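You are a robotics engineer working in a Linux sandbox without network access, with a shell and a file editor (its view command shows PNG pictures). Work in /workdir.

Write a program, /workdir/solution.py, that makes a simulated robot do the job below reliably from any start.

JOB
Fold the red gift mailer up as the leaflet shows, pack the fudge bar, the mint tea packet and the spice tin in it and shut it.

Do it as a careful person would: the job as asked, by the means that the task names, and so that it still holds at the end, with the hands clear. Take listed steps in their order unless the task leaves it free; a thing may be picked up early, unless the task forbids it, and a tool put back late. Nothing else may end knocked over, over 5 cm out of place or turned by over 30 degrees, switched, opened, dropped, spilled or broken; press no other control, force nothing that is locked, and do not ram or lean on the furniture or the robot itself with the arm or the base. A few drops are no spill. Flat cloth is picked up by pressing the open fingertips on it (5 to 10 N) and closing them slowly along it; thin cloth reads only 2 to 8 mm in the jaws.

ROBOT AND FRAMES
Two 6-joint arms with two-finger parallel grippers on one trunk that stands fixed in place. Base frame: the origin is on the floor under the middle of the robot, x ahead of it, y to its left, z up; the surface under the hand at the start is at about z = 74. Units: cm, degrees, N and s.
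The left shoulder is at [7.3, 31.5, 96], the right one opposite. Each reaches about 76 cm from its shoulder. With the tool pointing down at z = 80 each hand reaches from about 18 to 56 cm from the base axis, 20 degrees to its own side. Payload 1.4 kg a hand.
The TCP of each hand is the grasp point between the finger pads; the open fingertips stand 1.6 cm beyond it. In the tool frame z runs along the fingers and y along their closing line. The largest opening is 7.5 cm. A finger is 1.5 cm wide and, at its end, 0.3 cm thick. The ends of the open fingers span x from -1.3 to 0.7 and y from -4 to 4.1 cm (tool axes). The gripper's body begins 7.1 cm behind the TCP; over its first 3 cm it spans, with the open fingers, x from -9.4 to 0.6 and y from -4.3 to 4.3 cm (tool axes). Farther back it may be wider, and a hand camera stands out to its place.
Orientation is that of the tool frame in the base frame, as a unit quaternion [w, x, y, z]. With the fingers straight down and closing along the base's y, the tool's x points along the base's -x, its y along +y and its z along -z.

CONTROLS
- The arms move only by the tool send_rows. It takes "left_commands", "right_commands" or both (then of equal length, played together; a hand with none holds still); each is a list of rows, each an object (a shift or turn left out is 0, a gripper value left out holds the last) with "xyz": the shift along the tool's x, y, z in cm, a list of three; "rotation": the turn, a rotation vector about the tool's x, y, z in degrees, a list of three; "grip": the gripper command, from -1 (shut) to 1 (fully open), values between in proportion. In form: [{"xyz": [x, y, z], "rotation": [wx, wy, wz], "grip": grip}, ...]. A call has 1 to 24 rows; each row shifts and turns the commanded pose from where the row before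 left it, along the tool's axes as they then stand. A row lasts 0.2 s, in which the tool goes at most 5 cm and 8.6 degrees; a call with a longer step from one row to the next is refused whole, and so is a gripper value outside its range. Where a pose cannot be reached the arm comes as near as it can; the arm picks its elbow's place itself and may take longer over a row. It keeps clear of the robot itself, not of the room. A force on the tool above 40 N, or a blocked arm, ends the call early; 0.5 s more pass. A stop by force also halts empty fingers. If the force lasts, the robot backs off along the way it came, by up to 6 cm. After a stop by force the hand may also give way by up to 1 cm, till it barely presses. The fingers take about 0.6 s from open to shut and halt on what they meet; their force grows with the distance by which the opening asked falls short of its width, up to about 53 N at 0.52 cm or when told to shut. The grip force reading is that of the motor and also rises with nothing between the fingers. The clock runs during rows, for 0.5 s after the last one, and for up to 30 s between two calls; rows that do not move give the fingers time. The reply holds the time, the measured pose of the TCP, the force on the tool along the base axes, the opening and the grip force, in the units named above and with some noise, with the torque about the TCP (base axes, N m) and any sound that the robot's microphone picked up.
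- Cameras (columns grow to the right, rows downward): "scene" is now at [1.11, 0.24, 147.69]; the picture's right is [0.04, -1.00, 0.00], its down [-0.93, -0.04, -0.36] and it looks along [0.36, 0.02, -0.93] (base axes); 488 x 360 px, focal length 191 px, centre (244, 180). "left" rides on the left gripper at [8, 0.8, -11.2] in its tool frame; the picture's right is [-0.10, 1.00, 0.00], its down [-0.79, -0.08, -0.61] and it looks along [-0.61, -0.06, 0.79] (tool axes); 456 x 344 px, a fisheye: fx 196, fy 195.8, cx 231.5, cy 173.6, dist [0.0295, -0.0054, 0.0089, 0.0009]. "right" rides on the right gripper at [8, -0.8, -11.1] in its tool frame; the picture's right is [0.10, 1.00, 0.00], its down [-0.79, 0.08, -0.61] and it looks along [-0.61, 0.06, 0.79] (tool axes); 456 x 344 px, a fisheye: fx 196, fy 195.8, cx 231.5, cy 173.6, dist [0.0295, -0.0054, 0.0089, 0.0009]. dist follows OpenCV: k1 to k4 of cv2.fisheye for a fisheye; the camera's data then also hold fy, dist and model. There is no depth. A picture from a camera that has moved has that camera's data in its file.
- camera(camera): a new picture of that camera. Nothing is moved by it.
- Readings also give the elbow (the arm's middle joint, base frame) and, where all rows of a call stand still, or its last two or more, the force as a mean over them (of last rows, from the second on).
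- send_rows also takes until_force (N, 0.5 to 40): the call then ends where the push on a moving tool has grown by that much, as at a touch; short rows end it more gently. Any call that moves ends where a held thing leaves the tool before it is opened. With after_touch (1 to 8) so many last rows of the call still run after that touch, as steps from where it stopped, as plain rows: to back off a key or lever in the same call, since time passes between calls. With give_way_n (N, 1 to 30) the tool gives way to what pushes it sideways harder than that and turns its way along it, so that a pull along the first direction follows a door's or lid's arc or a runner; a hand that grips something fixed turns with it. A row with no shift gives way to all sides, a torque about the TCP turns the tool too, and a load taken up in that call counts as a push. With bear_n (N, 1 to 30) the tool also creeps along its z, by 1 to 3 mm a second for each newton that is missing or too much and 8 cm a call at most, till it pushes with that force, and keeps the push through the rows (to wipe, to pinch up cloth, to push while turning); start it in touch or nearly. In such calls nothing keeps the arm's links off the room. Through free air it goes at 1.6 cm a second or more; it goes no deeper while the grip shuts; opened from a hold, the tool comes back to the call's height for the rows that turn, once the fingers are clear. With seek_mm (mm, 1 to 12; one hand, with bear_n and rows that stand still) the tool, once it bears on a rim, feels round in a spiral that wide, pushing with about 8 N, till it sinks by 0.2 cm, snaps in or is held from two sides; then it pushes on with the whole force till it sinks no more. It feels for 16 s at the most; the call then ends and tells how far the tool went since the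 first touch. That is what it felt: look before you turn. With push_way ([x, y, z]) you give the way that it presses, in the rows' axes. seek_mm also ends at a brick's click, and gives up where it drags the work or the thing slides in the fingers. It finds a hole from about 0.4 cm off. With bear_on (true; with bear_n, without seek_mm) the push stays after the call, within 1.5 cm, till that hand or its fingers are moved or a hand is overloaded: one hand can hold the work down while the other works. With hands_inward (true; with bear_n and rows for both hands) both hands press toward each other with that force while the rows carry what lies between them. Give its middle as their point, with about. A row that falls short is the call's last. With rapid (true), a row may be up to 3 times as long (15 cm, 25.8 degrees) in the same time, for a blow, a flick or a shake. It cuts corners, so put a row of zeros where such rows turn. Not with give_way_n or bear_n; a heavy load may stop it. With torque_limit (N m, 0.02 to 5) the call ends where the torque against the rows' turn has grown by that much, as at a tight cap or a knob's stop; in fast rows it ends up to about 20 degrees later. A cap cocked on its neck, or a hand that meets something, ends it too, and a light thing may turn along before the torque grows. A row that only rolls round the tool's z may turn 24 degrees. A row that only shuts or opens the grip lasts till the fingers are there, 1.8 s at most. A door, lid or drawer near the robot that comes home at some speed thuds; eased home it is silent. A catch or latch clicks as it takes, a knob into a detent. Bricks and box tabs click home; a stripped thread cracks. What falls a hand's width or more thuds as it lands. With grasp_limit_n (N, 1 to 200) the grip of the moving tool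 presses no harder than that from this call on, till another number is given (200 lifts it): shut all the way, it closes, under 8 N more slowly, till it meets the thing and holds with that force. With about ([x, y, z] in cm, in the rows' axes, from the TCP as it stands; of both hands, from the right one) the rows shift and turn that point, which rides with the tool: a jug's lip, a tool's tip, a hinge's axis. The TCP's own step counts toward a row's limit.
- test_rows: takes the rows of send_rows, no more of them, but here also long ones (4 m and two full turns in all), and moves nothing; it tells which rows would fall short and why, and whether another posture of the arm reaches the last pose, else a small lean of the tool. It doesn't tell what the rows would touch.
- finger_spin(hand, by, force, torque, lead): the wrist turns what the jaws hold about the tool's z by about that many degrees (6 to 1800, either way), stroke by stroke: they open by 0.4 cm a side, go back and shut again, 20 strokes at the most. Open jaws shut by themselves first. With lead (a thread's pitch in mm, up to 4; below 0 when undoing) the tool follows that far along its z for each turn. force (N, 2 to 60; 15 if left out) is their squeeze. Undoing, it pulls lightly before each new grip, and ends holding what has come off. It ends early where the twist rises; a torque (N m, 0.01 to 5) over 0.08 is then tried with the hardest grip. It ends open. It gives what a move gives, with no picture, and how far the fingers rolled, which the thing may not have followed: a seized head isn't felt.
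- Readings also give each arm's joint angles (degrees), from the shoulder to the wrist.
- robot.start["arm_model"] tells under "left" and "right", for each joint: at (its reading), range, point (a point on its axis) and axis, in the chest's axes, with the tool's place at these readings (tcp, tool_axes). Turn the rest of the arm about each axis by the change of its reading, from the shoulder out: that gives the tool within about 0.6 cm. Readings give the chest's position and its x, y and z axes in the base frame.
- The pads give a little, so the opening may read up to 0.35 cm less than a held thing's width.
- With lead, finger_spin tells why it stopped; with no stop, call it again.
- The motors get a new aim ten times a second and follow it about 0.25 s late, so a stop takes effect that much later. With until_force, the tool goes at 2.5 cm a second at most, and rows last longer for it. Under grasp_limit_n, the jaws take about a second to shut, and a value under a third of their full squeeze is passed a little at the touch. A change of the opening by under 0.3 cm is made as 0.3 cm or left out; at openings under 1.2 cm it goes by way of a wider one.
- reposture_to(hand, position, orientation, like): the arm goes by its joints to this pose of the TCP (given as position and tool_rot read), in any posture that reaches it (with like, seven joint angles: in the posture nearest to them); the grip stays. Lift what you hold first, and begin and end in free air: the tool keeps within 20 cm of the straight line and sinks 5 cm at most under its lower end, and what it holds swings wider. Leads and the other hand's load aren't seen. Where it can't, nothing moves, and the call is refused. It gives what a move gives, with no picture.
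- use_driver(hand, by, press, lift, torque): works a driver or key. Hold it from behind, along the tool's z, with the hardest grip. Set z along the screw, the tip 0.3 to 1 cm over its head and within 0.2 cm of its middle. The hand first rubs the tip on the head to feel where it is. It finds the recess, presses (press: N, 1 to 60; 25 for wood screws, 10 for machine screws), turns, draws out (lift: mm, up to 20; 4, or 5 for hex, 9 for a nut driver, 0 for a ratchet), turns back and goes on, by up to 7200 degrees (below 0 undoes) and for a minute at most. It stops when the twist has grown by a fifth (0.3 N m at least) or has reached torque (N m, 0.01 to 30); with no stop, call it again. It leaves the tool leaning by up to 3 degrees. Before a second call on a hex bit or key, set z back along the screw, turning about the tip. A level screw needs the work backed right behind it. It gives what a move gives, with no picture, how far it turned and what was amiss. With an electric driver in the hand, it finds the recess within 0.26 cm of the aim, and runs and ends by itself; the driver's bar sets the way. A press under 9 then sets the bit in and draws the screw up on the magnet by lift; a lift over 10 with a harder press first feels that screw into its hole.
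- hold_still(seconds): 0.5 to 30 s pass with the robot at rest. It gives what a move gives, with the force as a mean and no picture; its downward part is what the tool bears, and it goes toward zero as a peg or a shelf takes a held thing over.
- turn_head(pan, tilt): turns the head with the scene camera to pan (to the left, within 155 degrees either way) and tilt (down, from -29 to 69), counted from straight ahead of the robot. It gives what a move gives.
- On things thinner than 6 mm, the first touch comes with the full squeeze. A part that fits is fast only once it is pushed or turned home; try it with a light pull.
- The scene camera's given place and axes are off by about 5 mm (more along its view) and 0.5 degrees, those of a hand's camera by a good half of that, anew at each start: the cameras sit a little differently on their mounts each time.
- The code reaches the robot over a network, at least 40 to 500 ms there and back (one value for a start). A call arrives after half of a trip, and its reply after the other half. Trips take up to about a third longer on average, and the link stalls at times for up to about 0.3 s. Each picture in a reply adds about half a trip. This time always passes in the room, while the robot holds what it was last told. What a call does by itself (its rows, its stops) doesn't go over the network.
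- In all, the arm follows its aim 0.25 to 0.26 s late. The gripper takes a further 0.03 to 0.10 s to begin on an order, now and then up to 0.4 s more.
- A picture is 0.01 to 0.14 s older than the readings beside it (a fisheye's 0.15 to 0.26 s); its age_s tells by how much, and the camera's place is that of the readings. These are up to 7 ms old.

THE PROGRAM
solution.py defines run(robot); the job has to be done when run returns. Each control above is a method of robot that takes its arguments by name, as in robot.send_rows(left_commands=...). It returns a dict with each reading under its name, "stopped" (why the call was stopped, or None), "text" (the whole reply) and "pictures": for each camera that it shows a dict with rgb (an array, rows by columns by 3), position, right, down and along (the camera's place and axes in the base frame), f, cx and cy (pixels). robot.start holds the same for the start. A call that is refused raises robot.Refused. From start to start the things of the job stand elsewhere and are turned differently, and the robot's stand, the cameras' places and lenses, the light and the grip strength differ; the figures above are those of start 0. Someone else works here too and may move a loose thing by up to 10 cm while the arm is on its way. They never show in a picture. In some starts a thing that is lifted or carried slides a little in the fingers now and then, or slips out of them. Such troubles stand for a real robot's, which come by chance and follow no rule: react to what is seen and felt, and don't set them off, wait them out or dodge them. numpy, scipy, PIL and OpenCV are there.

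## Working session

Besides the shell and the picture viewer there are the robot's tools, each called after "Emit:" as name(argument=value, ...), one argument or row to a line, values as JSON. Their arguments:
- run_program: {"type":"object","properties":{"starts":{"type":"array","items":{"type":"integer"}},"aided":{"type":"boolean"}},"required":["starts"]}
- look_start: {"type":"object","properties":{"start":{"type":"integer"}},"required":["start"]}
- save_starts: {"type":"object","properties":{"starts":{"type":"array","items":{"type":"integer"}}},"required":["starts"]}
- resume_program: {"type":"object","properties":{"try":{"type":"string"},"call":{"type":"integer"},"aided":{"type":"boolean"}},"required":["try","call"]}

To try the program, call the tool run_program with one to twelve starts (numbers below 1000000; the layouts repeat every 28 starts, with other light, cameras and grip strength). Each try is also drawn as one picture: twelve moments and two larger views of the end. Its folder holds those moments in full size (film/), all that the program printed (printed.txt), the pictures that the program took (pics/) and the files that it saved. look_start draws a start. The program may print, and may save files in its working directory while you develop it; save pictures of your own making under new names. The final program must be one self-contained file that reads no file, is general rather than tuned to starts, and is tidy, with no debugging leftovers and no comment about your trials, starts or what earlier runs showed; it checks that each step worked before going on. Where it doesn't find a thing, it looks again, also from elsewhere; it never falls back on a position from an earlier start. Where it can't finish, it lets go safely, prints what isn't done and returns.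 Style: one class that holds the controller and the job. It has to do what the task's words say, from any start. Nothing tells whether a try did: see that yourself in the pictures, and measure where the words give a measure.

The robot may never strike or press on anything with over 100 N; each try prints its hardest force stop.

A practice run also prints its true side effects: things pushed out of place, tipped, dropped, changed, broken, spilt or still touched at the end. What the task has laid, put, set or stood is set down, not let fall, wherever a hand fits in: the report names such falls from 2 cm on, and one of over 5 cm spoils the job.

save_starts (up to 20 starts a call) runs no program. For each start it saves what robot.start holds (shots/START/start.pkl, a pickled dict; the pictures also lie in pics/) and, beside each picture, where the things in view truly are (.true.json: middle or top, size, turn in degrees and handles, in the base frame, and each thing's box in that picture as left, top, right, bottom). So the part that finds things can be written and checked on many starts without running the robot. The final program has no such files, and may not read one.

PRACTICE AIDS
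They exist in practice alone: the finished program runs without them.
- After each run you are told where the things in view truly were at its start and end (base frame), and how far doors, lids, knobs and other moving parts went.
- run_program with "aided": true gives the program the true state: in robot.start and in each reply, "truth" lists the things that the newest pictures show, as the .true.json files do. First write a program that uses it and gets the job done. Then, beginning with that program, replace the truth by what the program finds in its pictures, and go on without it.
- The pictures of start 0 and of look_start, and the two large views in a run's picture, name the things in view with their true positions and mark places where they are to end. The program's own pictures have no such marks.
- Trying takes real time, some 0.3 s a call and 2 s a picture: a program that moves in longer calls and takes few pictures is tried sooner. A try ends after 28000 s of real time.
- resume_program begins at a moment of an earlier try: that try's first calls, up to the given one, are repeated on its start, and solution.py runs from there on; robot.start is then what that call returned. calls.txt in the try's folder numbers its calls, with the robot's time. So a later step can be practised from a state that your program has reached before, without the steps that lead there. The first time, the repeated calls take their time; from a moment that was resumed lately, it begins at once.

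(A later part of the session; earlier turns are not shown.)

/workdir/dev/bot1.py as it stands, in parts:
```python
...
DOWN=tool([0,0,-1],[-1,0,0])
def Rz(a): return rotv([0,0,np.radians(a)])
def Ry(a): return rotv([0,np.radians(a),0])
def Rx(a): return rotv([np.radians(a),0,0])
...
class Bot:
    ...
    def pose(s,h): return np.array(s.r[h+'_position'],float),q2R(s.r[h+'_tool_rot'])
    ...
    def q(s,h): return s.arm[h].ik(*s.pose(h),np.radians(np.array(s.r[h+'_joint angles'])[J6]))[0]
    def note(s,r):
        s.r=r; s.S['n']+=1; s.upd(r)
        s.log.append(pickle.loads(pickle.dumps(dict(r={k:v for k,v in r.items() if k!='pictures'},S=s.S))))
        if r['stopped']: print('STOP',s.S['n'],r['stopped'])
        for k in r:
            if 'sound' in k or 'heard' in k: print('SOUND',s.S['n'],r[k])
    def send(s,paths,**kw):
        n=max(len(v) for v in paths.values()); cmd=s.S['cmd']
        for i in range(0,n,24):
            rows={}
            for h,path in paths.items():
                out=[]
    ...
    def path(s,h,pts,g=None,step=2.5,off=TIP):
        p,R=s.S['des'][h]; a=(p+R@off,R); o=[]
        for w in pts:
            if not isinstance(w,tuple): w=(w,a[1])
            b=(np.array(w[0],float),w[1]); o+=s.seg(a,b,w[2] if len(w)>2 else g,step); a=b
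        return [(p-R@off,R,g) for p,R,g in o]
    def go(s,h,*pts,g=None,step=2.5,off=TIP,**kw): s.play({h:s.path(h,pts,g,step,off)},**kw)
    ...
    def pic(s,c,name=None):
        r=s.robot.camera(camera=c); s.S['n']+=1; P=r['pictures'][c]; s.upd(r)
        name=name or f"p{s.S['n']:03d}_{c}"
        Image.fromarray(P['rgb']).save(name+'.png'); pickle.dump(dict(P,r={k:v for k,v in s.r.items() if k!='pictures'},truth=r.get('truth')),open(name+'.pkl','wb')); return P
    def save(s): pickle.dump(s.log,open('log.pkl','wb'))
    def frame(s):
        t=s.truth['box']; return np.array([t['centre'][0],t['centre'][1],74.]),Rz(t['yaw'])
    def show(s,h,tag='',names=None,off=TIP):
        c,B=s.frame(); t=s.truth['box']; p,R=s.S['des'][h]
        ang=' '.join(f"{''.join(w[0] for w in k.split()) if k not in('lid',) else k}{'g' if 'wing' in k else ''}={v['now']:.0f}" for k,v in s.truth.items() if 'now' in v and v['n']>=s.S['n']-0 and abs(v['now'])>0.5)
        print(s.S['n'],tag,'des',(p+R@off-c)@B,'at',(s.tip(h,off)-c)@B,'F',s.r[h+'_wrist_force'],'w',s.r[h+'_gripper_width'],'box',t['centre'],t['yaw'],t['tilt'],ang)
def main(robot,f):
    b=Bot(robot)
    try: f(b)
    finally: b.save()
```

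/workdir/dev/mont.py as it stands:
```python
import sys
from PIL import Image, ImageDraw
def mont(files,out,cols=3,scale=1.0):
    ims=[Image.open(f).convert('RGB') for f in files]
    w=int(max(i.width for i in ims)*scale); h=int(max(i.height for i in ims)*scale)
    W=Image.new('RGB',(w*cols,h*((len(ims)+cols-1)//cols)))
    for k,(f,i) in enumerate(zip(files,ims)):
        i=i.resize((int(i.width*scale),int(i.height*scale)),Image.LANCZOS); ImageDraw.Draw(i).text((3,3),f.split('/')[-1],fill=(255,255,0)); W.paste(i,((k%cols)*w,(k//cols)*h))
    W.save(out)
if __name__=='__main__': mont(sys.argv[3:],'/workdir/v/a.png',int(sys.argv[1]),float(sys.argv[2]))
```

Emit:
run_program(
  starts=[9],
  aided=true,
)

```text
start 9: the program ran to its end; ended at 44 s after 31 calls; force stops 0; side effects: none; picture: runs/005_start9/film.png
truly, at the start (base frame, cm): red gift mailer middle [44.6, -9.6, 74.1], turned -86.0 degrees; fudge bar middle [38.5, 28.9, 74.9], turned -105.0 degrees; red gift mailer inside top [45.0, -9.6, 74.3], turned -86.0 degrees; mint tea packet middle [47.4, 33.6, 74.9], turned 167.0 degrees; spice tin middle [42.6, -42.5, 74.9], turned 147.0 degrees; red gift mailer right front ear middle [36.2, -21.7, 74.1], turned to -0.0 degrees (shut 90.0, open 0.0); red gift mailer front wall middle [35.3, -10.2, 74.1], turned to 0.0 degrees (shut 90.0, open 0.0); red gift mailer left front ear middle [34.6, 1.3, 74.1], turned to -0.0 degrees (shut 90.0, open 0.0); red gift mailer left inner wall middle [43.1, 11.2, 74.1], turned to 0.0 degrees (shut 90.0, open 0.0); red gift mailer left wall top middle [43.4, 7.3, 74.1], turned to 0.0 degrees (shut 90.0, open 0.0); red gift mailer right outer wall middle [45.5, -22.6, 74.1], turned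 to -0.0 degrees (shut 90.0, open 0.0); red gift mailer left outer wall middle [43.7, 3.4, 74.1], turned to -0.0 degrees (shut 90.0, open 0.0); red gift mailer right wall top middle [45.7, -26.6, 74.1], turned to 0.0 degrees (shut 90.0, open 0.0); red gift mailer right inner wall middle [46.0, -30.5, 74.1], turned to 0.0 degrees (shut 90.0, open 0.0); red gift mailer right back ear middle [54.5, -20.5, 74.1], turned to 0.0 degrees (shut 90.0, open 0.0); red gift mailer back wall middle [53.9, -9.0, 74.1], turned to -0.0 degrees (shut 90.0, open 0.0)
truly, at the end (base frame, cm): red gift mailer middle [44.6, -9.6, 74.1], turned -86.0 degrees; fudge bar middle [38.5, 28.9, 74.9], turned -105.0 degrees; red gift mailer inside top [45.0, -9.6, 74.3], turned -86.0 degrees; mint tea packet middle [47.4, 33.6, 74.9], turned 167.0 degrees; spice tin middle [42.6, -42.5, 74.9], turned 147.0 degrees; red gift mailer right inner wall middle [46.0, -30.5, 74.1], turned to 0.0 degrees (shut 90.0, open 0.0); red gift mailer right wall top middle [45.7, -26.6, 74.1], turned to 0.0 degrees (shut 90.0, open 0.0); red gift mailer left inner wall middle [43.1, 11.2, 74.1], turned to 0.0 degrees (shut 90.0, open 0.0); red gift mailer left wall top middle [43.4, 7.3, 74.1], turned to 0.0 degrees (shut 90.0, open 0.0); red gift mailer right outer wall middle [45.5, -22.6, 74.1], turned to -0.0 degrees (shut 90.0, open 0.0); red gift mailer left outer wall middle [43.7, 3.4, 74.1], turned to -0.0 degrees (shut 90.0, open 0.0); red gift mailer left front ear middle [34.6, 1.3, 74.1], turned to -0.0 degrees (shut 90.0, open 0.0); red gift mailer right front ear middle [36.2, -21.7, 74.1], turned to -0.0 degrees (shut 90.0, open 0.0); red gift mailer right back ear middle [54.5, -20.5, 74.1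], turned to 0.0 degrees (shut 90.0, open 0.0); red gift mailer left back ear middle [52.9, 2.5, 74.1], turned to 0.0 degrees (shut 90.0, open 0.0); red gift mailer front wall middle [35.3, -10.2, 74.1], turned to 0.0 degrees (shut 90.0, open 0.0)
truly, parts that move: red gift mailer right front ear turns from 90 (shut) to 0 (open) degrees: -0 at the start, -0 to -0 on the way, -0 at the end; red gift mailer front wall turns from 90 (shut) to 0 (open) degrees: 0 at the start, 0 to 0 on the way, 0 at the end; red gift mailer left front ear turns from 90 (shut) to 0 (open) degrees: -0 at the start, -0 to -0 on the way, -0 at the end; red gift mailer left inner wall turns from 90 (shut) to 0 (open) degrees: 0 at the start, 0 to 0 on the way, 0 at the end; red gift mailer left wall top turns from 90 (shut) to 0 (open) degrees: 0 at the start, 0 to 0 on the way, 0 at the end; red gift mailer right outer wall turns from 90 (shut) to 0 (open) degrees: -0 at the start, -0 to -0 on the way, -0 at the end; red gift mailer left outer wall turns from 90 (shut) to 0 (open) degrees: -0 at the start, -0 to -0 on the way, -0 at the end; red gift mailer right wall top turns from 90 (shut) to 0 (open) degrees: 0 at the start, 0 to 0 on the way, 0 at the end
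  -5.19  12.47] F [-5.9, 5.1, -1.2] w 0.0 box [44.6, -9.6, 74.1] -86.0 0 
IK short left 2.4 [44.24 -6.35 77.6 ] [ 44.8   78.57  24.92  75.35  90.01 -15.25]
13  des [-3. -0.  2.] at [-19.56  -5.18  12.49] F [-6.0, 5.3, -2.0] w 0.0 box [44.6, -9.6, 74.1] -86.0 0 
IK short left 2.4 [44.24 -6.35 77.1 ] [ 44.8   79.09  24.92  74.85  90.   -15.25]
14  des [-3.  -0.   1.5] at [-19.55  -5.18  12.49] F [-5.8, 4.9, -1.1] w 0.0 box [44.6, -9.6, 74.1] -86.0 0 
IK short left 2.4 [44.24 -6.35 76.6 ] [ 44.8   79.61  24.92  74.33  90.   -15.25]
15  des [-3. -0.  1.] at [-19.55  -5.17  12.49] F [-5.6, 4.6, -1.4] w 0.0 box [44.6, -9.6, 74.1] -86.0 0 
IK short left 2.3 [44.24 -6.35 76.1 ] [ 44.8   80.14  24.92  73.82  90.   -15.25]
16  des [-3.  -0.   0.5] at [-19.54  -5.17  12.49] F [-5.1, 5.5, -0.8] w 0.0 box [44.6, -9.6, 74.1] -86.0 0 
IK short left 2.3 [44.24 -6.35 75.6 ] [ 44.8   80.66  24.92  73.31  90.   -15.25]
17  des [-3. -0.  0.] at [-19.53  -5.16  12.49] F [-5.5, 4.8, -0.6] w 0.0 box [44.6, -9.6, 74.1] -86.0 0 
IK short left 2.3 [44.24 -6.35 75.1 ] [ 44.8   81.19  24.92  72.79  90.   -15.25]
18  des [-3.  -0.  -0.5] at [-19.52  -5.18  12.5 ] F [-6.2, 4.7, -0.7] w 0.0 box [44.6, -9.6, 74.1] -86.0 0 
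IK short left 2.3 [44.24 -6.35 74.6 ] [ 44.8   81.71  24.92  72.27  90.   -15.25]
19  des [-3. -0. -1.] at [-19.52  -5.17  12.51] F [-4.6, 4.3, 0.0] w 0.0 box [44.6, -9.6, 74.1] -86.0 0 
IK short left 2.3 [44.24 -6.35 73.6 ] [ 44.8   82.76  24.92  71.23  90.   -15.25]
20  des [-3. -0. -2.] at [-19.51  -5.17  12.51] F [-4.8, 4.0, -1.2] w 0.0 box [44.6, -9.6, 74.1] -86.0 0 
IK short left 2.3 [44.24 -6.35 72.6 ] [ 44.8   83.81  24.92  70.18  90.   -15.25]
21  des [-3. -0. -3.] at [-19.5   -5.16  12.51] F [-4.6, 4.7, -1.1] w 0.0 box [44.6, -9.6, 74.1] -86.0 0 
24  des [27. -0.  2.] at [27.3   0.05  2.26] F [1.0, -1.1, 3.2] w 0.0 box [44.6, -9.6, 74.1] -86.0 0 
25  des [27.  -0.   1.5] at [27.28 -0.01  1.67] F [-0.8, -0.1, 2.9] w 0.0 box [44.6, -9.6, 74.1] -86.0 0 
26  des [27. -0.  1.] at [27.26 -0.04  1.09] F [-1.2, 0.0, 2.3] w 0.0 box [44.6, -9.6, 74.1] -86.0 0 
27  des [27.  -0.   0.5] at [27.3   0.04  0.68] F [-0.9, 0.4, 2.2] w 0.0 box [44.6, -9.6, 74.1] -86.0 0 
28  des [27. -0.  0.] at [27.3   0.07  0.59] F [0.3, -0.5, 5.1] w 0.0 box [44.6, -9.6, 74.1] -86.0 0 
29  des [27.  -0.  -0.5] at [27.3   0.09  0.58] F [-0.7, -0.7, 6.1] w 0.0 box [44.6, -9.6, 74.1] -86.0 0 
30  des [27. -0. -1.] at [27.29  0.11  0.56] F [-2.0, -0.2, 7.9] w 0.0 box [44.6, -9.6, 74.1] -86.0 0
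```

```bash
cd /workdir/runs/005_start9; head -20 printed.txt | cut -c1-200; python3 ../../dev/mont.py 3 1.4 side_open.png side_shut.png  front_shut.png front_open.png p0*.png
```

```text
IK short left 0.9 [43.44 -4.3  80.68] [ 43.87  75.09  24.92  77.99  90.   -16.15]
IK short left 2.2 [44.24 -6.35 79.6 ] [ 44.8   76.49  24.92  76.64  90.01 -15.25]
12  des [-3. -0.  4.] at [-19.58  -5.19  12.47] F [-5.9, 5.1, -1.2] w 0.0 box [44.6, -9.6, 74.1] -86.0 0 
IK short left 2.4 [44.24 -6.35 77.6 ] [ 44.8   78.57  24.92  75.35  90.01 -15.25]
13  des [-3. -0.  2.] at [-19.56  -5.18  12.49] F [-6.0, 5.3, -2.0] w 0.0 box [44.6, -9.6, 74.1] -86.0 0 
IK short left 2.4 [44.24 -6.35 77.1 ] [ 44.8   79.09  24.92  74.85  90.   -15.25]
14  des [-3.  -0.   1.5] at [-19.55  -5.18  12.49] F [-5.8, 4.9, -1.1] w 0.0 box [44.6, -9.6, 74.1] -86.0 0 
IK short left 2.4 [44.24 -6.35 76.6 ] [ 44.8   79.61  24.92  74.33  90.   -15.25]
15  des [-3. -0.  1.] at [-19.55  -5.17  12.49] F [-5.6, 4.6, -1.4] w 0.0 box [44.6, -9.6, 74.1] -86.0 0 
IK short left 2.3 [44.24 -6.35 76.1 ] [ 44.8   80.14  24.92  73.82  90.   -15.25]
16  des [-3.  -0.   0.5] at [-19.54  -5.17  12.49] F [-5.1, 5.5, -0.8] w 0.0 box [44.6, -9.6, 74.1] -86.0 0 
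IK short left 2.3 [44.24 -6.35 75.6 ] [ 44.8   80.66  24.92  73.31  90.   -15.25]
17  des [-3. -0.  0.] at [-19.53  -5.16  12.49] F [-5.5, 4.8, -0.6] w 0.0 box [44.6, -9.6, 74.1] -86.0 0 
IK short left 2.3 [44.24 -6.35 75.1 ] [ 44.8   81.19  24.92  72.79  90.   -15.25]
18  des [-3.  -0.  -0.5] at [-19.52  -5.18  12.5 ] F [-6.2, 4.7, -0.7] w 0.0 box [44.6, -9.6, 74.1] -86.0 0 
IK short left 2.3 [44.24 -6.35 74.6 ] [ 44.8   81.71  24.92  72.27  90.   -15.25]
19  des [-3. -0. -1.] at [-19.52  -5.17  12.51] F [-4.6, 4.3, 0.0] w 0.0 box [44.6, -9.6, 74.1] -86.0 0 
IK short left 2.3 [44.24 -6.35 73.6 ] [ 44.8   82.76  24.92  71.23  90.   -15.25]
20  des [-3. -0. -2.] at [-19.51  -5.17  12.51] F [-4.8, 4.0, -1.2] w 0.0 box [44.6, -9.6, 74.1] -86.0 0 
IK short left 2.3 [44.24 -6.35 72.6 ] [ 44.8   83.81  24.92  70.18  90.   -15.25]
```

View /workdir/v/a.png

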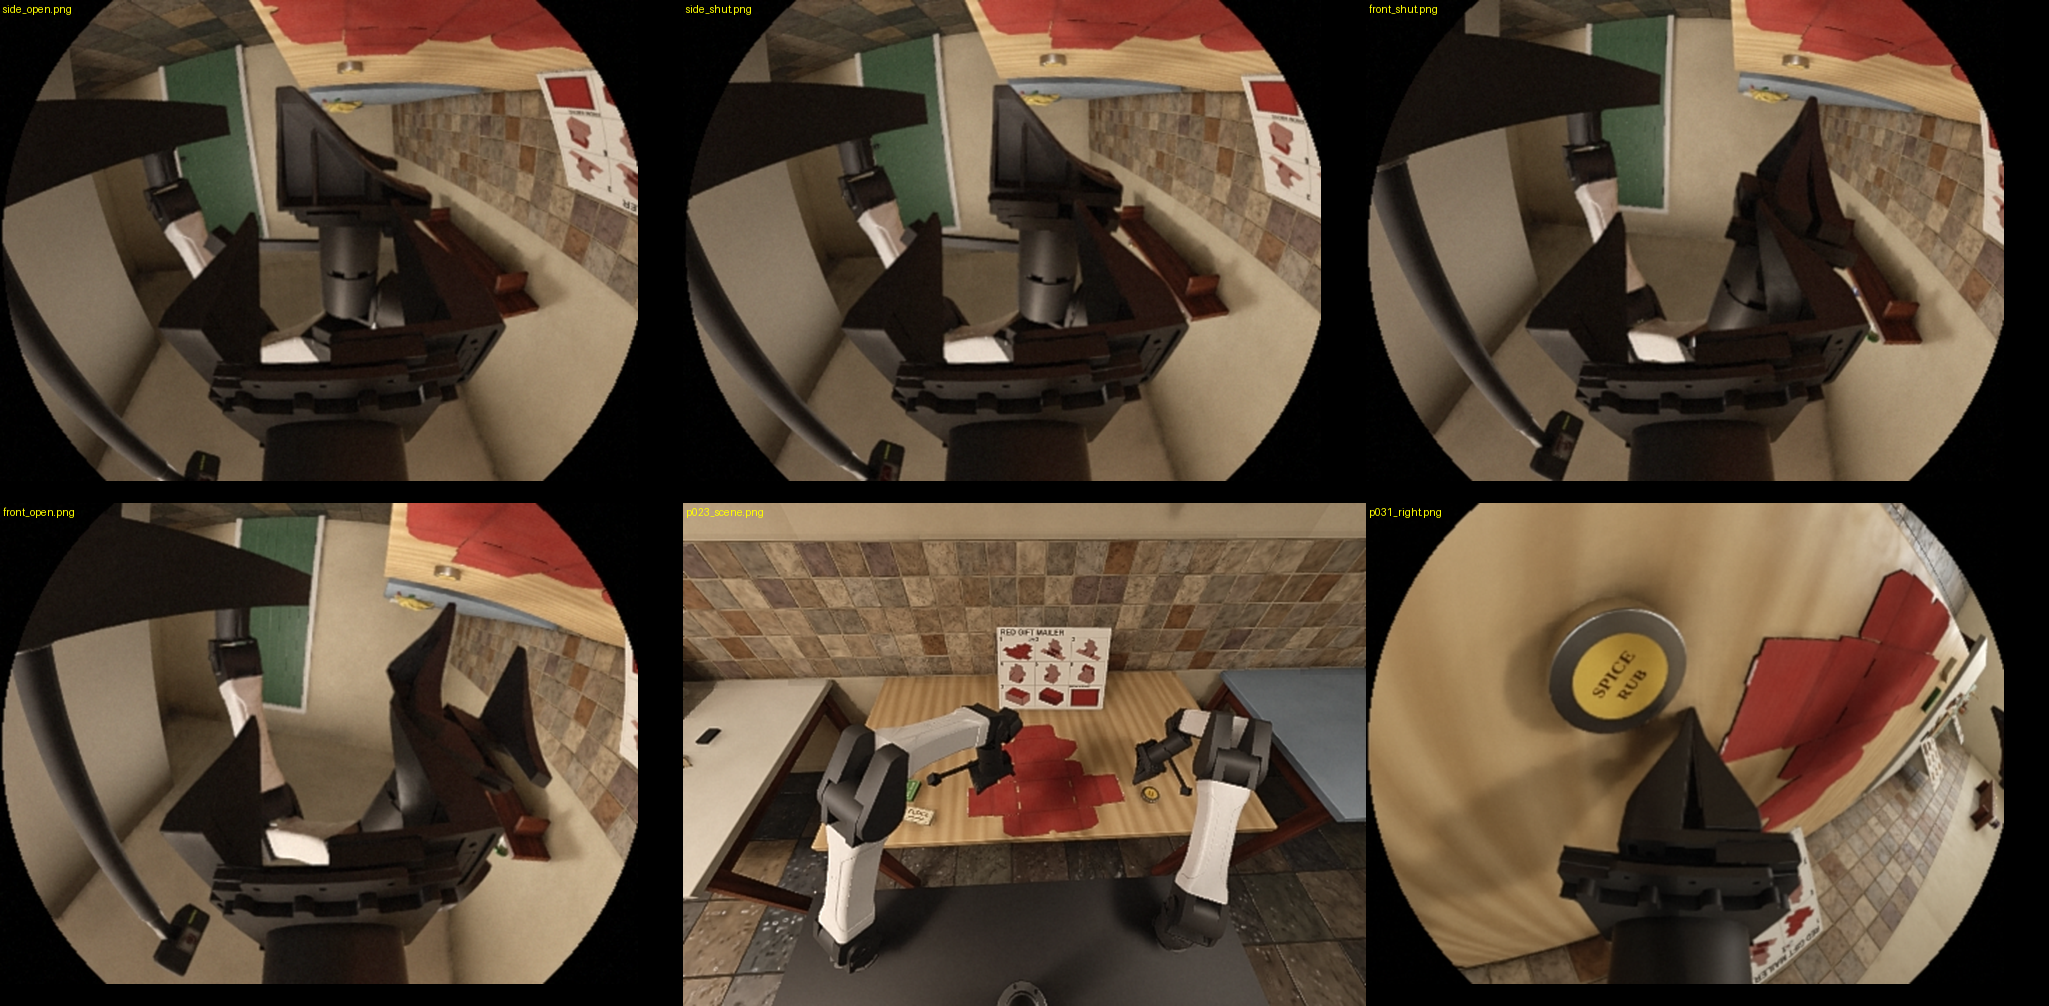

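```bash
cd /workdir/runs/005_start9; python3 -c "
import pickle
L=pickle.load(open('log.pkl','rb'))
for l in L[6:10]:
    r=l['r']; print(l['S']['n'],r['time'],r['left_position'],l['S']['cmd']['left'][0].round(1),r['left_joint angles'],[ (k,v) for k,v in r.items() if not k.startswith(('left_','right_','chest','head','text','truth','time'))])
print(L[7]['r']['text'])
"
```

```text
11 22.7 [34.0, 20.06, 93.38] [33.9 20.3 93.5] [24.1, 13.9, 0.0, 99.4, 66.8, 89.2, -35.9] [('stopped', None), ("left joints allow a turn about the tool's z of", [80.0, -160.0])]
12 24.7 [37.9, 9.83, 88.07] [41.7 -3.8 77.9] [35.2, 34.7, 0.0, 81.8, 63.3, 90.2, -24.8] [('stopped', None), ('left hand out of reach, approached as far as the arm can', 'row 6 (row 6: the arm would meet the other arm; short by 2.0 cm and 1.0 degrees)'), ("left joints allow a turn about the tool's z of", [0.0, -150.0])]
13 25.6 [37.91, 9.81, 88.09] [41.6 -3.7 76.1] [35.2, 34.7, 0.0, 81.8, 63.3, 90.2, -24.7] [('stopped', None), ('left hand out of reach, approached as far as the arm can', 'row 1 (row 1: the arm would meet the other arm; short by 1.8 cm and 1.0 degrees)'), ("left joints allow a turn about the tool's z of", [0.0, -150.0])]
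14 26.6 [37.91, 9.8, 88.09] [41.6 -3.8 75.6] [35.2, 34.7, 0.0, 81.8, 63.3, 90.2, -24.7] [('stopped', None), ('left hand out of reach, approached as far as the arm can', 'row 1 (row 1: the arm would meet the other arm; short by 0.5 cm and 0.0 degrees)'), ("left joints allow a turn about the tool's z of", [0.0, -150.0])]
time: 24.7
left_position: [37.9, 9.83, 88.07]
left_tool_rot: [0.001, 0.501, 0.866, 0.002]
left_wrist_force: [-5.9, 5.1, -1.2]
left_moment: [0.02, 0.02, -0.04]
left_gripper_width: 0.0
left_finger_force: 42.9
left_joint angles: [35.2, 34.7, 0.0, 81.8, 63.3, 90.2, -24.8]
left_elbow: [19.91, 20.21, 117.68]
left hand out of reach, approached as far as the arm can: row 6 (row 6: the arm would meet the other arm; short by 2.0 cm and 1.0 degrees)
right_position: [33.96, -8.1, 84.74]
right_tool_rot: [0.008, 0.001, 1.0, -0.007]
right_wrist_force: [5.6, 4.6, -0.2]
right_moment: [-0.1, 0.05, 0.07]
right_gripper_width: 0.0
right_finger_force: 39.7
right_joint angles: [34.6, 31.2, 0.0, 95.4, 53.2, 91.2, 34.7]
right_elbow: [18.89, -21.08, 118.6]
left joints allow a turn about the tool's z of: [0.0, -150.0]
chest position: [0.0, 0.01, 96.0]
chest axes: [[1.0, 0.0, 0.0], [0.0, 1.0, 0.0], [0.0, 0.0, 1.0]]
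head pan, tilt: [-2.5, 52.0]
```

```bash
cd /workdir; python3 - <<'E'
s=open('dev/bot1.py').read()
s=s.replace("""        for k in r:
            if 'sound' in k or 'heard' in k: print('SOUND',s.S['n'],r[k])
""","""        for k in r:
            if not k.startswith(('left_','right_','chest','head','text','truth','time','stopped','pictures')) and 'allow a turn' not in k:
                print('NOTE',s.S['n'],k,r[k])
                for h in H:
                    if k.startswith(h+' hand out of reach'):
                        s.S['cmd'][h]=s.S['des'][h]=s.pose(h); s.S['qd'][h]=s.q(h)
""")
s=s.replace("""    finally: b.save()""","""    finally: b.save(); sys.stdout.flush(); sys.stdout=so; print('.'*10)""").replace("    b=Bot(robot)\n","    import sys; so=sys.stdout; sys.stdout=open('out.txt','w'); b=Bot(robot)\n")
open('dev/bot1.py','w').write(s)
E
cat > solution.py <<'E'
import sys; sys.path.insert(0,'/workdir/dev')
from bot1 import *
def job(b):
    c,B=b.frame(); W=lambda *p:c+B@np.array(p,float)
    R=B@Ry(45)@Rz(90)@Rz(90)@DOWN
    R=B@Ry(45)@Rz(90)@DOWN
    F=np.array([-0.3,3.9,1.6])
    # the lower finger
    if (R@F)[2]>(R@(F*[1,-1,1]))[2]: F=F*[1,-1,1]
    print(F,R)
    b.go('right',(W(27,0,8),R),W(26,0,2),off=F)
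    b.go('left',(W(-8,0,12),Rz(-40)@Ry(-20)@DOWN),W(-6,0,3),g=-1)
    for z in (1,0,-1,-2,-3):
        b.go('left',W(-6,0,z)); b.show('left')
    b.pic('scene')
    for z in (1,0,-1):
        b.go('right',W(26,0,z),off=F); b.show('right',off=F)
    b.pic('right')
    for x in (25.5,25,24.5,24,23.5,23,22.5,22,21):
        b.go('right',W(x,0,-1),off=F); b.show('right',off=F)
    b.pic('right')
    for z in (0,1,2,3):
        b.go('right',W(21,0,z),off=F); b.show('right',off=F)
    b.pic('right')
def run(robot): main(robot,job)
E
```

```text
(no output)
```

Emit:
run_program(
  starts=[12],
  aided=true,
)

```text
start 12: the program ran to its end; ended at 31 s after 27 calls; force stops 0; side effects: treats is still touched; picture: runs/006_start12/film.png
truly, at the start (base frame, cm): red gift mailer middle [42.2, 1.8, 74.1], turned -96.0 degrees; fudge bar middle [56.1, 19.9, 74.9], turned 15.0 degrees; red gift mailer inside top [42.6, 1.8, 74.3], turned -96.0 degrees; mint tea packet middle [46.1, 33.8, 74.9], turned 78.0 degrees; spice tin middle [44.4, -36.0, 74.9], turned -123.0 degrees; red gift mailer right front ear middle [31.9, -8.7, 74.1], turned to -0.0 degrees (shut 90.0, open 0.0); red gift mailer right wall top middle [40.5, -15.1, 74.1], turned to 0.0 degrees (shut 90.0, open 0.0); red gift mailer right outer wall middle [40.9, -11.1, 74.1], turned to -0.0 degrees (shut 90.0, open 0.0); red gift mailer right inner wall middle [40.1, -19.0, 74.1], turned to 0.0 degrees (shut 90.0, open 0.0); red gift mailer front wall middle [33.0, 2.8, 74.1], turned to -0.0 degrees (shut 90.0, open 0.0); red gift mailer right back ear middle [50.1, -10.6, 74.1], turned to 0.0 degrees (shut 90.0, open 0.0); red gift mailer back wall middle [51.5, 0.8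, 74.1], turned to -0.0 degrees (shut 90.0, open 0.0); red gift mailer left front ear middle [34.3, 14.2, 74.1], turned to -0.0 degrees (shut 90.0, open 0.0); red gift mailer right lid wing middle [59.4, -11.0, 74.1], turned to 0.0 degrees (shut 90.0, open 0.0); red gift mailer left outer wall middle [43.6, 14.7, 74.1], turned to -0.0 degrees (shut 90.0, open 0.0); red gift mailer lid middle [60.6, -0.1, 74.1], turned to -0.0 degrees (shut 90.0, open 0.0)
truly, at the end (base frame, cm): red gift mailer middle [42.3, 1.8, 74.1], turned -96.0 degrees; fudge bar middle [56.1, 19.9, 74.9], turned 15.0 degrees; red gift mailer inside top [42.7, 1.8, 74.3], turned -96.0 degrees; mint tea packet middle [46.1, 33.8, 74.9], turned 78.0 degrees; spice tin middle [44.4, -36.0, 74.9], turned -123.0 degrees; red gift mailer left outer wall middle [43.6, 14.7, 74.1], turned to 0.0 degrees (shut 90.0, open 0.0); red gift mailer right inner wall middle [40.1, -19.0, 74.2], turned to 0.2 degrees (shut 90.0, open 0.0); red gift mailer right wall top middle [40.5, -15.1, 74.2], turned to 0.1 degrees (shut 90.0, open 0.0); red gift mailer left front ear middle [34.4, 14.2, 74.2], turned to 0.0 degrees (shut 90.0, open 0.0); red gift mailer left wall top middle [44.0, 18.7, 74.2], turned to -0.0 degrees (shut 90.0, open 0.0); red gift mailer right outer wall middle [40.9, -11.1, 74.2], turned to 0.0 degrees (shut 90.0, open 0.0); red gift mailer left back ear middle [52.6, 12.3, 74.1], turned to 0.0 degrees (shut 90.0, open 0.0); red gift mailer front wall middle [33.0, 2.8, 74.1], turned to 0.0 degrees (shut 90.0, open 0.0); red gift mailer back wall middle [51.5, 0.8, 74.2], turned to 0.0 degrees (shut 90.0, open 0.0); red gift mailer left inner wall middle [44.4, 22.6, 74.2], turned to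 -0.0 degrees (shut 90.0, open 0.0); red gift mailer right front ear middle [32.0, -8.7, 74.2], turned to -0.0 degrees (shut 90.0, open 0.0)
truly, parts that move: red gift mailer right front ear turns from 90 (shut) to 0 (open) degrees: -0 at the start, -0 to -0 on the way, -0 at the end; red gift mailer right wall top turns from 90 (shut) to 0 (open) degrees: 0 at the start, 0 to 3.8 on the way, 0.1 at the end; red gift mailer right outer wall turns from 90 (shut) to 0 (open) degrees: -0 at the start, -0 to 0.5 on the way, 0 at the end; red gift mailer right inner wall turns from 90 (shut) to 0 (open) degrees: 0 at the start, 0 to 3.8 on the way, 0.2 at the end; red gift mailer front wall turns from 90 (shut) to 0 (open) degrees: -0 at the start, -0 to -0 on the way, 0 at the end; red gift mailer right back ear turns from 90 (shut) to 0 (open) degrees: 0 at the start, 0 to 0 on the way, -0 at the end; red gift mailer back wall turns from 90 (shut) to 0 (open) degrees: -0 at the start, -0 to -0 on the way, 0 at the end; red gift mailer left front ear turns from 90 (shut) to 0 (open) degrees: -0 at the start, -0 to -0 on the way, 0 at the end
..........
```

```bash
cd /workdir; cat > last.sh <<'E'
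#!/bin/bash
# usage: last.sh cols scale [glob]
d=$(ls -d /workdir/runs/* | tail -1); cd $d; echo $d; cut -c1-260 out.txt; grep -A30 Traceback printed.txt
[ -n "$1" ] && python3 /workdir/dev/mont.py $1 $2 ${3:-p[0-9]*.png}
E
chmod +x last.sh; ./last.sh 2 1.6
```

```text
/workdir/runs/006_start12
[-0.3 -3.9  1.6] [[-0.99  0.07  0.07]
 [ 0.1   0.7   0.7 ]
 [ 0.    0.71 -0.71]]
3  des [-6. -0.  1.] at [-6.06 -0.11  1.01] F [1.3, 0.1, 4.1] w 0.0 box [42.2, 1.8, 74.1] -96.0 0 
4  des [-6. -0.  0.] at [-6.03 -0.11  0.92] F [-2.1, 2.2, 9.4] w 0.0 box [42.2, 1.8, 74.1] -96.0 0 
5  des [-6. -0. -1.] at [-6.04 -0.12  0.83] F [-2.8, 2.6, 14.6] w 0.0 box [42.2, 1.8, 74.1] -96.0 0 
6  des [-6. -0. -2.] at [-6.02 -0.12  0.72] F [-4.2, 4.3, 19.8] w 0.0 box [42.2, 1.8, 74.1] -96.0 0 
7  des [-6. -0. -3.] at [-6.01 -0.11  0.65] F [-7.1, 6.1, 25.8] w 0.0 box [42.2, 1.8, 74.1] -96.0 0 
9  des [26. -0.  1.] at [25.94 -0.08  1.02] F [0.2, -0.9, 2.6] w 7.5 box [42.2, 1.8, 74.1] -96.0 0 
10  des [26. -0.  0.] at [25.93 -0.19 -0.12] F [-0.7, -0.7, 2.1] w 7.5 box [42.2, 1.8, 74.1] -96.0 0 
11  des [26. -0. -1.] at [25.93  0.01 -0.49] F [-1.8, -1.7, 6.6] w 7.5 box [42.2, 1.8, 74.1] -96.0 0 
13  des [25.5 -0.  -1. ] at [25.79  0.09 -0.43] F [1.4, -4.5, 4.4] w 7.5 box [42.2, 1.8, 74.1] -96.0 0 
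14  des [25.  0. -1.] at [25.5   0.27 -0.37] F [4.0, -3.5, -1.8] w 7.5 box [42.2, 1.8, 74.1] -96.0 0 
15  des [24.5  0.  -1. ] at [25.01  0.5  -0.35] F [3.5, -3.3, -2.0] w 7.5 box [42.2, 1.8, 74.1] -96.0 0 
16  des [24.  0. -1.] at [24.62  0.66 -0.35] F [5.0, -6.0, 1.7] w 7.5 box [42.2, 1.8, 74.1] -96.0 0 
17  des [23.5  0.  -1. ] at [24.3   0.72 -0.34] F [3.9, -6.1, 1.2] w 7.5 box [42.2, 1.8, 74.1] -96.0 0 
18  des [23. -0. -1.] at [24.21  0.86 -0.35] F [3.9, -8.3, 1.9] w 7.5 box [42.2, 1.8, 74.1] -96.0 0 
19  des [22.5 -0.  -1. ] at [24.18  0.99 -0.32] F [2.6, -10.0, 4.3] w 7.5 box [42.2, 1.8, 74.1] -96.0 0 
20  des [22. -0. -1.] at [24.15  1.   -0.32] F [3.0, -12.2, 5.0] w 7.5 box [42.2, 1.8, 74.1] -96.0 0 
21  des [21.01 -0.1  -1.  ] at [24.06  0.94 -0.31] F [1.9, -14.2, 7.3] w 7.5 box [42.3, 1.8, 74.1] -96.0 0 
23  des [21.01 -0.1   0.  ] at [24.07  0.96 -0.25] F [2.7, -12.0, 1.0] w 7.5 box [42.3, 1.8, 74.1] -96.0 0 
24  des [21.01 -0.1   1.  ] at [24.09  0.95 -0.12] F [3.0, -8.7, -3.4] w 7.5 box [42.3, 1.8, 74.1] -96.0 0 
25  des [21.01 -0.1   2.  ] at [24.02  1.02  1.  ] F [-1.3, -7.9, -2.0] w 7.5 box [42.3, 1.8, 74.1] -96.0 0 rwt=4 riw=4
26  des [21.01 -0.1   3.  ] at [21.72  0.25  2.65] F [0.6, 1.0, -4.2] w 7.5 box [42.3, 1.8, 74.1] -96.0 0 
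```

View /workdir/v/a.png

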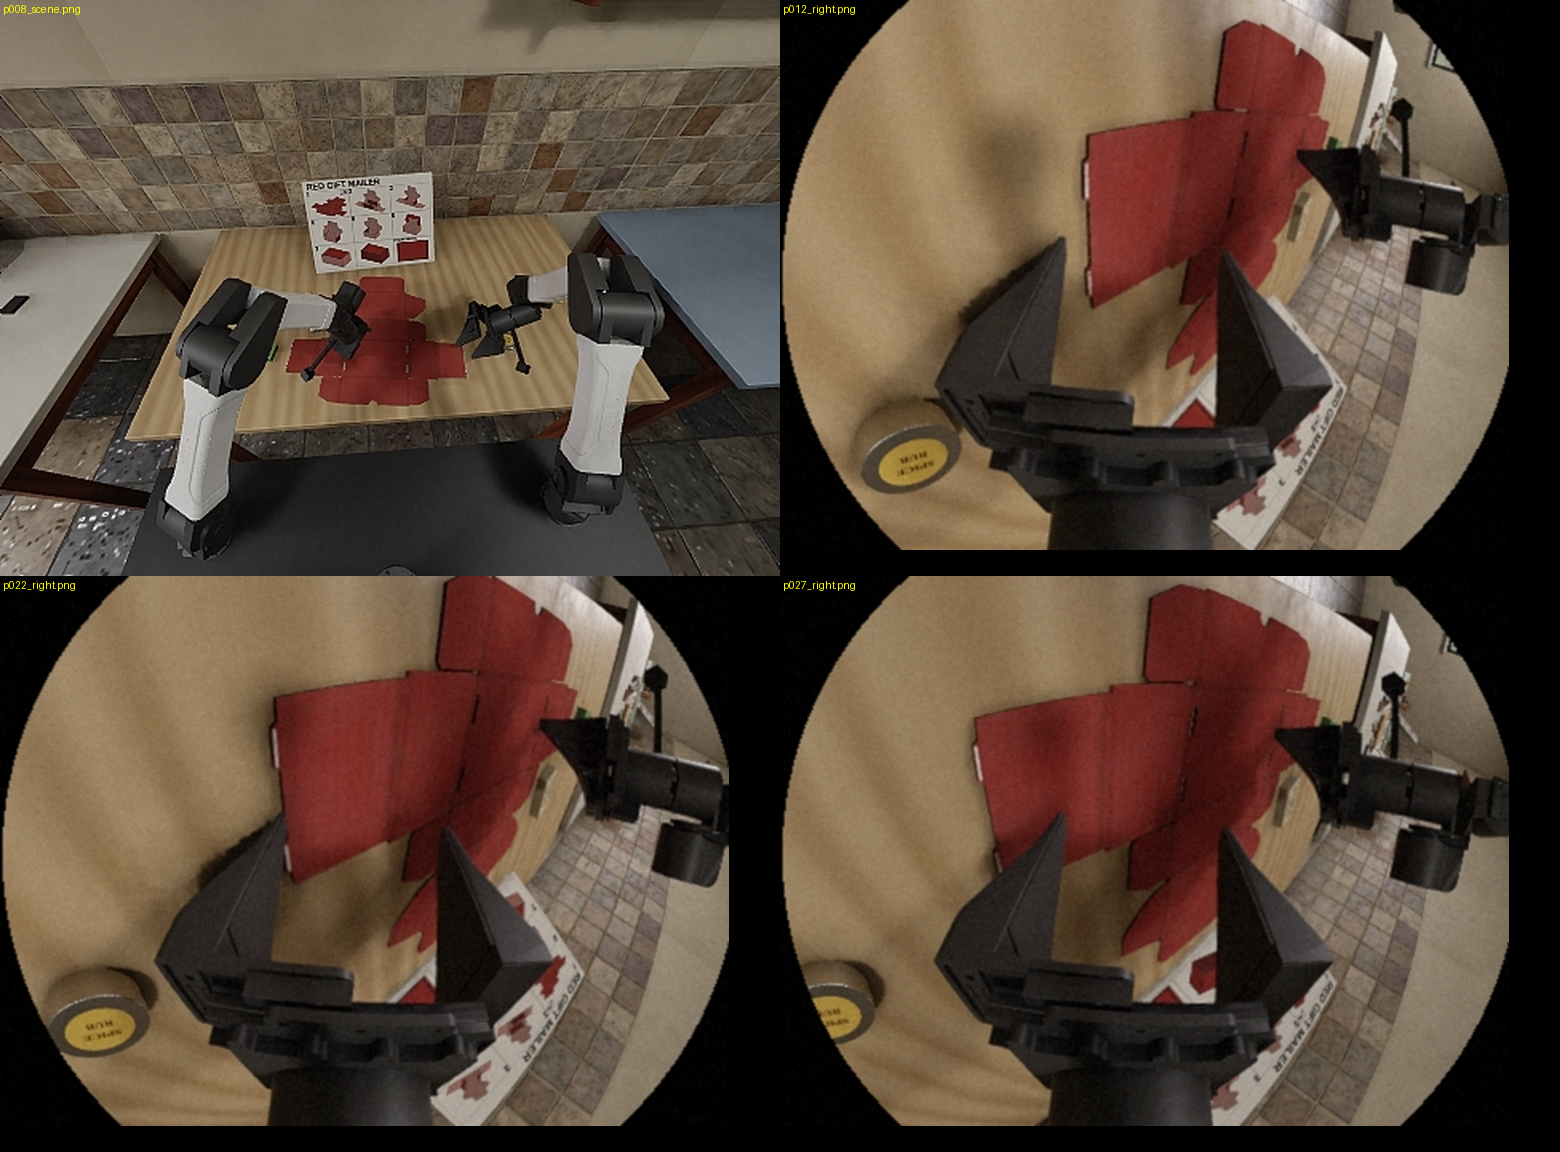

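```bash
cd /workdir; ls runs dev; cat runs/006_start12/calls.txt | tail -8
```

```text
dev:
__pycache__
bot0.py
bot1.py
kin.py
mont.py
t1.py
t2.py

runs:
003_start0
004_start0
005_start9
006_start12
20 25.0 s send_rows
21 26.0 s send_rows
22 26.3 s camera
23 27.5 s send_rows
24 28.5 s send_rows
25 29.4 s send_rows
26 30.4 s send_rows
27 30.7 s camera
```

```bash
cd /workdir; cat > solution.py <<'E'
import sys; sys.path.insert(0,'/workdir/dev')
from bot1 import *
def job(b):
    c,B=b.frame(); W=lambda *p:c+B@np.array(p,float)
    b.go('left',(W(-8,2,12),Rz(-80)@Ry(-35)@DOWN),W(-7,2,3),g=-1)
    b.go('left',W(-7,2,-2.5)); b.show('left')
    b.pic('scene')
    for th,pre in ((0,1.0),(15,1.0),(30,1.0),(45,1.0),(15,2)):
        R=B@Rx(th)@Rz(180)@DOWN
        F=np.array([-0.3,3.8,1.6])
        if (B.T@R@F)[1]>(B.T@R@(F*[1,-1,1]))[1]: F=F*[1,-1,1]
        print('tilt',th,'pre',pre,F)
        b.go('right',(W(4,-14.5,6),R),W(4,-14.2,1.5),off=F)
        b.go('right',W(4,-14.2,-0.8),off=F,step=0.7); b.show('right',off=F)
        b.go('right',W(4,-12.95+pre,-0.8),off=F,step=0.5); b.show('right',off=F)
        if th==0: b.pic('right')
        for a in (8,16,25,35,45,60):
            r=7.3-pre; a=np.radians(a)
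            b.go('right',W(4,-5.65-r*np.cos(a),r*np.sin(a)-0.3),off=F,step=0.4); b.show('right',off=F)
        b.pic('right')
        b.go('right',W(4,-15,8),off=F); b.show('right',off=F)
        if b.truth['front wall']['now']>10: break
def run(robot): main(robot,job)
E
```

```text
(no output)
```

Emit:
run_program(
  starts=[12],
  aided=true,
)

```text
start 12: the program ran to its end; ended at 91 s after 59 calls; force stops 0; side effects: treats is still touched; picture: runs/007_start12/film.png
truly, at the start (base frame, cm): red gift mailer middle [42.2, 1.8, 74.1], turned -96.0 degrees; fudge bar middle [56.1, 19.9, 74.9], turned 15.0 degrees; red gift mailer inside top [42.6, 1.8, 74.3], turned -96.0 degrees; mint tea packet middle [46.1, 33.8, 74.9], turned 78.0 degrees; spice tin middle [44.4, -36.0, 74.9], turned -123.0 degrees; red gift mailer right front ear middle [31.9, -8.7, 74.1], turned to -0.0 degrees (shut 90.0, open 0.0); red gift mailer right wall top middle [40.5, -15.1, 74.1], turned to 0.0 degrees (shut 90.0, open 0.0); red gift mailer right outer wall middle [40.9, -11.1, 74.1], turned to -0.0 degrees (shut 90.0, open 0.0); red gift mailer right inner wall middle [40.1, -19.0, 74.1], turned to 0.0 degrees (shut 90.0, open 0.0); red gift mailer front wall middle [33.0, 2.8, 74.1], turned to -0.0 degrees (shut 90.0, open 0.0); red gift mailer right back ear middle [50.1, -10.6, 74.1], turned to 0.0 degrees (shut 90.0, open 0.0); red gift mailer back wall middle [51.5, 0.8, 74.1], turned to -0.0 degrees (shut 90.0, open 0.0); red gift mailer left front ear middle [34.3, 14.2, 74.1], turned to -0.0 degrees (shut 90.0, open 0.0); red gift mailer right lid wing middle [59.4, -11.0, 74.1], turned to 0.0 degrees (shut 90.0, open 0.0);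 red gift mailer left outer wall middle [43.6, 14.7, 74.1], turned to -0.0 degrees (shut 90.0, open 0.0); red gift mailer lid middle [60.6, -0.1, 74.1], turned to -0.0 degrees (shut 90.0, open 0.0)
truly, at the end (base frame, cm): red gift mailer middle [43.0, 1.3, 74.1], turned -95.0 degrees; fudge bar middle [56.1, 19.9, 74.9], turned 15.0 degrees; red gift mailer inside top [43.4, 1.2, 74.3], turned -95.0 degrees; mint tea packet middle [46.1, 33.8, 74.9], turned 78.0 degrees; spice tin middle [44.4, -36.0, 74.9], turned -123.0 degrees; red gift mailer left outer wall middle [44.0, 14.2, 74.2], turned to 0.0 degrees (shut 90.0, open 0.0); red gift mailer left wall top middle [44.3, 18.2, 74.2], turned to -0.0 degrees (shut 90.0, open 0.0); red gift mailer left back ear middle [53.0, 12.0, 74.2], turned to 0.0 degrees (shut 90.0, open 0.0); red gift mailer left front ear middle [34.8, 13.5, 74.2], turned to 0.0 degrees (shut 90.0, open 0.0); red gift mailer front wall middle [33.8, 2.0, 74.2], turned to 1.2 degrees (shut 90.0, open 0.0); red gift mailer left inner wall middle [44.6, 22.1, 74.2], turned to -0.0 degrees (shut 90.0, open 0.0); red gift mailer back wall middle [52.3, 0.5, 74.1], turned to 0.0 degrees (shut 90.0, open 0.0); red gift mailer right front ear middle [32.9, -9.5, 74.2], turned to 0.0 degrees (shut 90.0, open 0.0); red gift mailer left lid wing middle [62.2, 10.7, 74.2], turned to 0.0 degrees (shut 90.0, open 0.0); red gift mailer right outer wall middle [42.0, -11.7, 74.2], turned to 0.0 degrees (shut 90.0, open 0.0); red gift mailer lid middle [61.4, -0.2, 74.2], turned to -0.0 degrees (shut 90.0, open 0.0)
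truly, parts that move: red gift mailer right front ear turns from 90 (shut) to 0 (open) degrees: -0 at the start, -0 to -0 on the way, 0 at the end; red gift mailer right wall top turns from 90 (shut) to 0 (open) degrees: 0 at the start, 0 to 0 on the way, -0 at the end; red gift mailer right outer wall turns from 90 (shut) to 0 (open) degrees: -0 at the start, -0 to -0 on the way, 0 at the end; red gift mailer right inner wall turns from 90 (shut) to 0 (open) degrees: 0 at the start, 0 to 0 on the way, 0 at the end; red gift mailer front wall turns from 90 (shut) to 0 (open) degrees: -0 at the start, -0 to 1.2 on the way, 1.2 at the end; red gift mailer right back ear turns from 90 (shut) to 0 (open) degrees: 0 at the start, 0 to 0 on the way, -0 at the end; red gift mailer back wall turns from 90 (shut) to 0 (open) degrees: -0 at the start, -0 to -0 on the way, 0 at the end; red gift mailer left front ear turns from 90 (shut) to 0 (open) degrees: -0 at the start, -0 to -0 on the way, 0 at the end
..........
```

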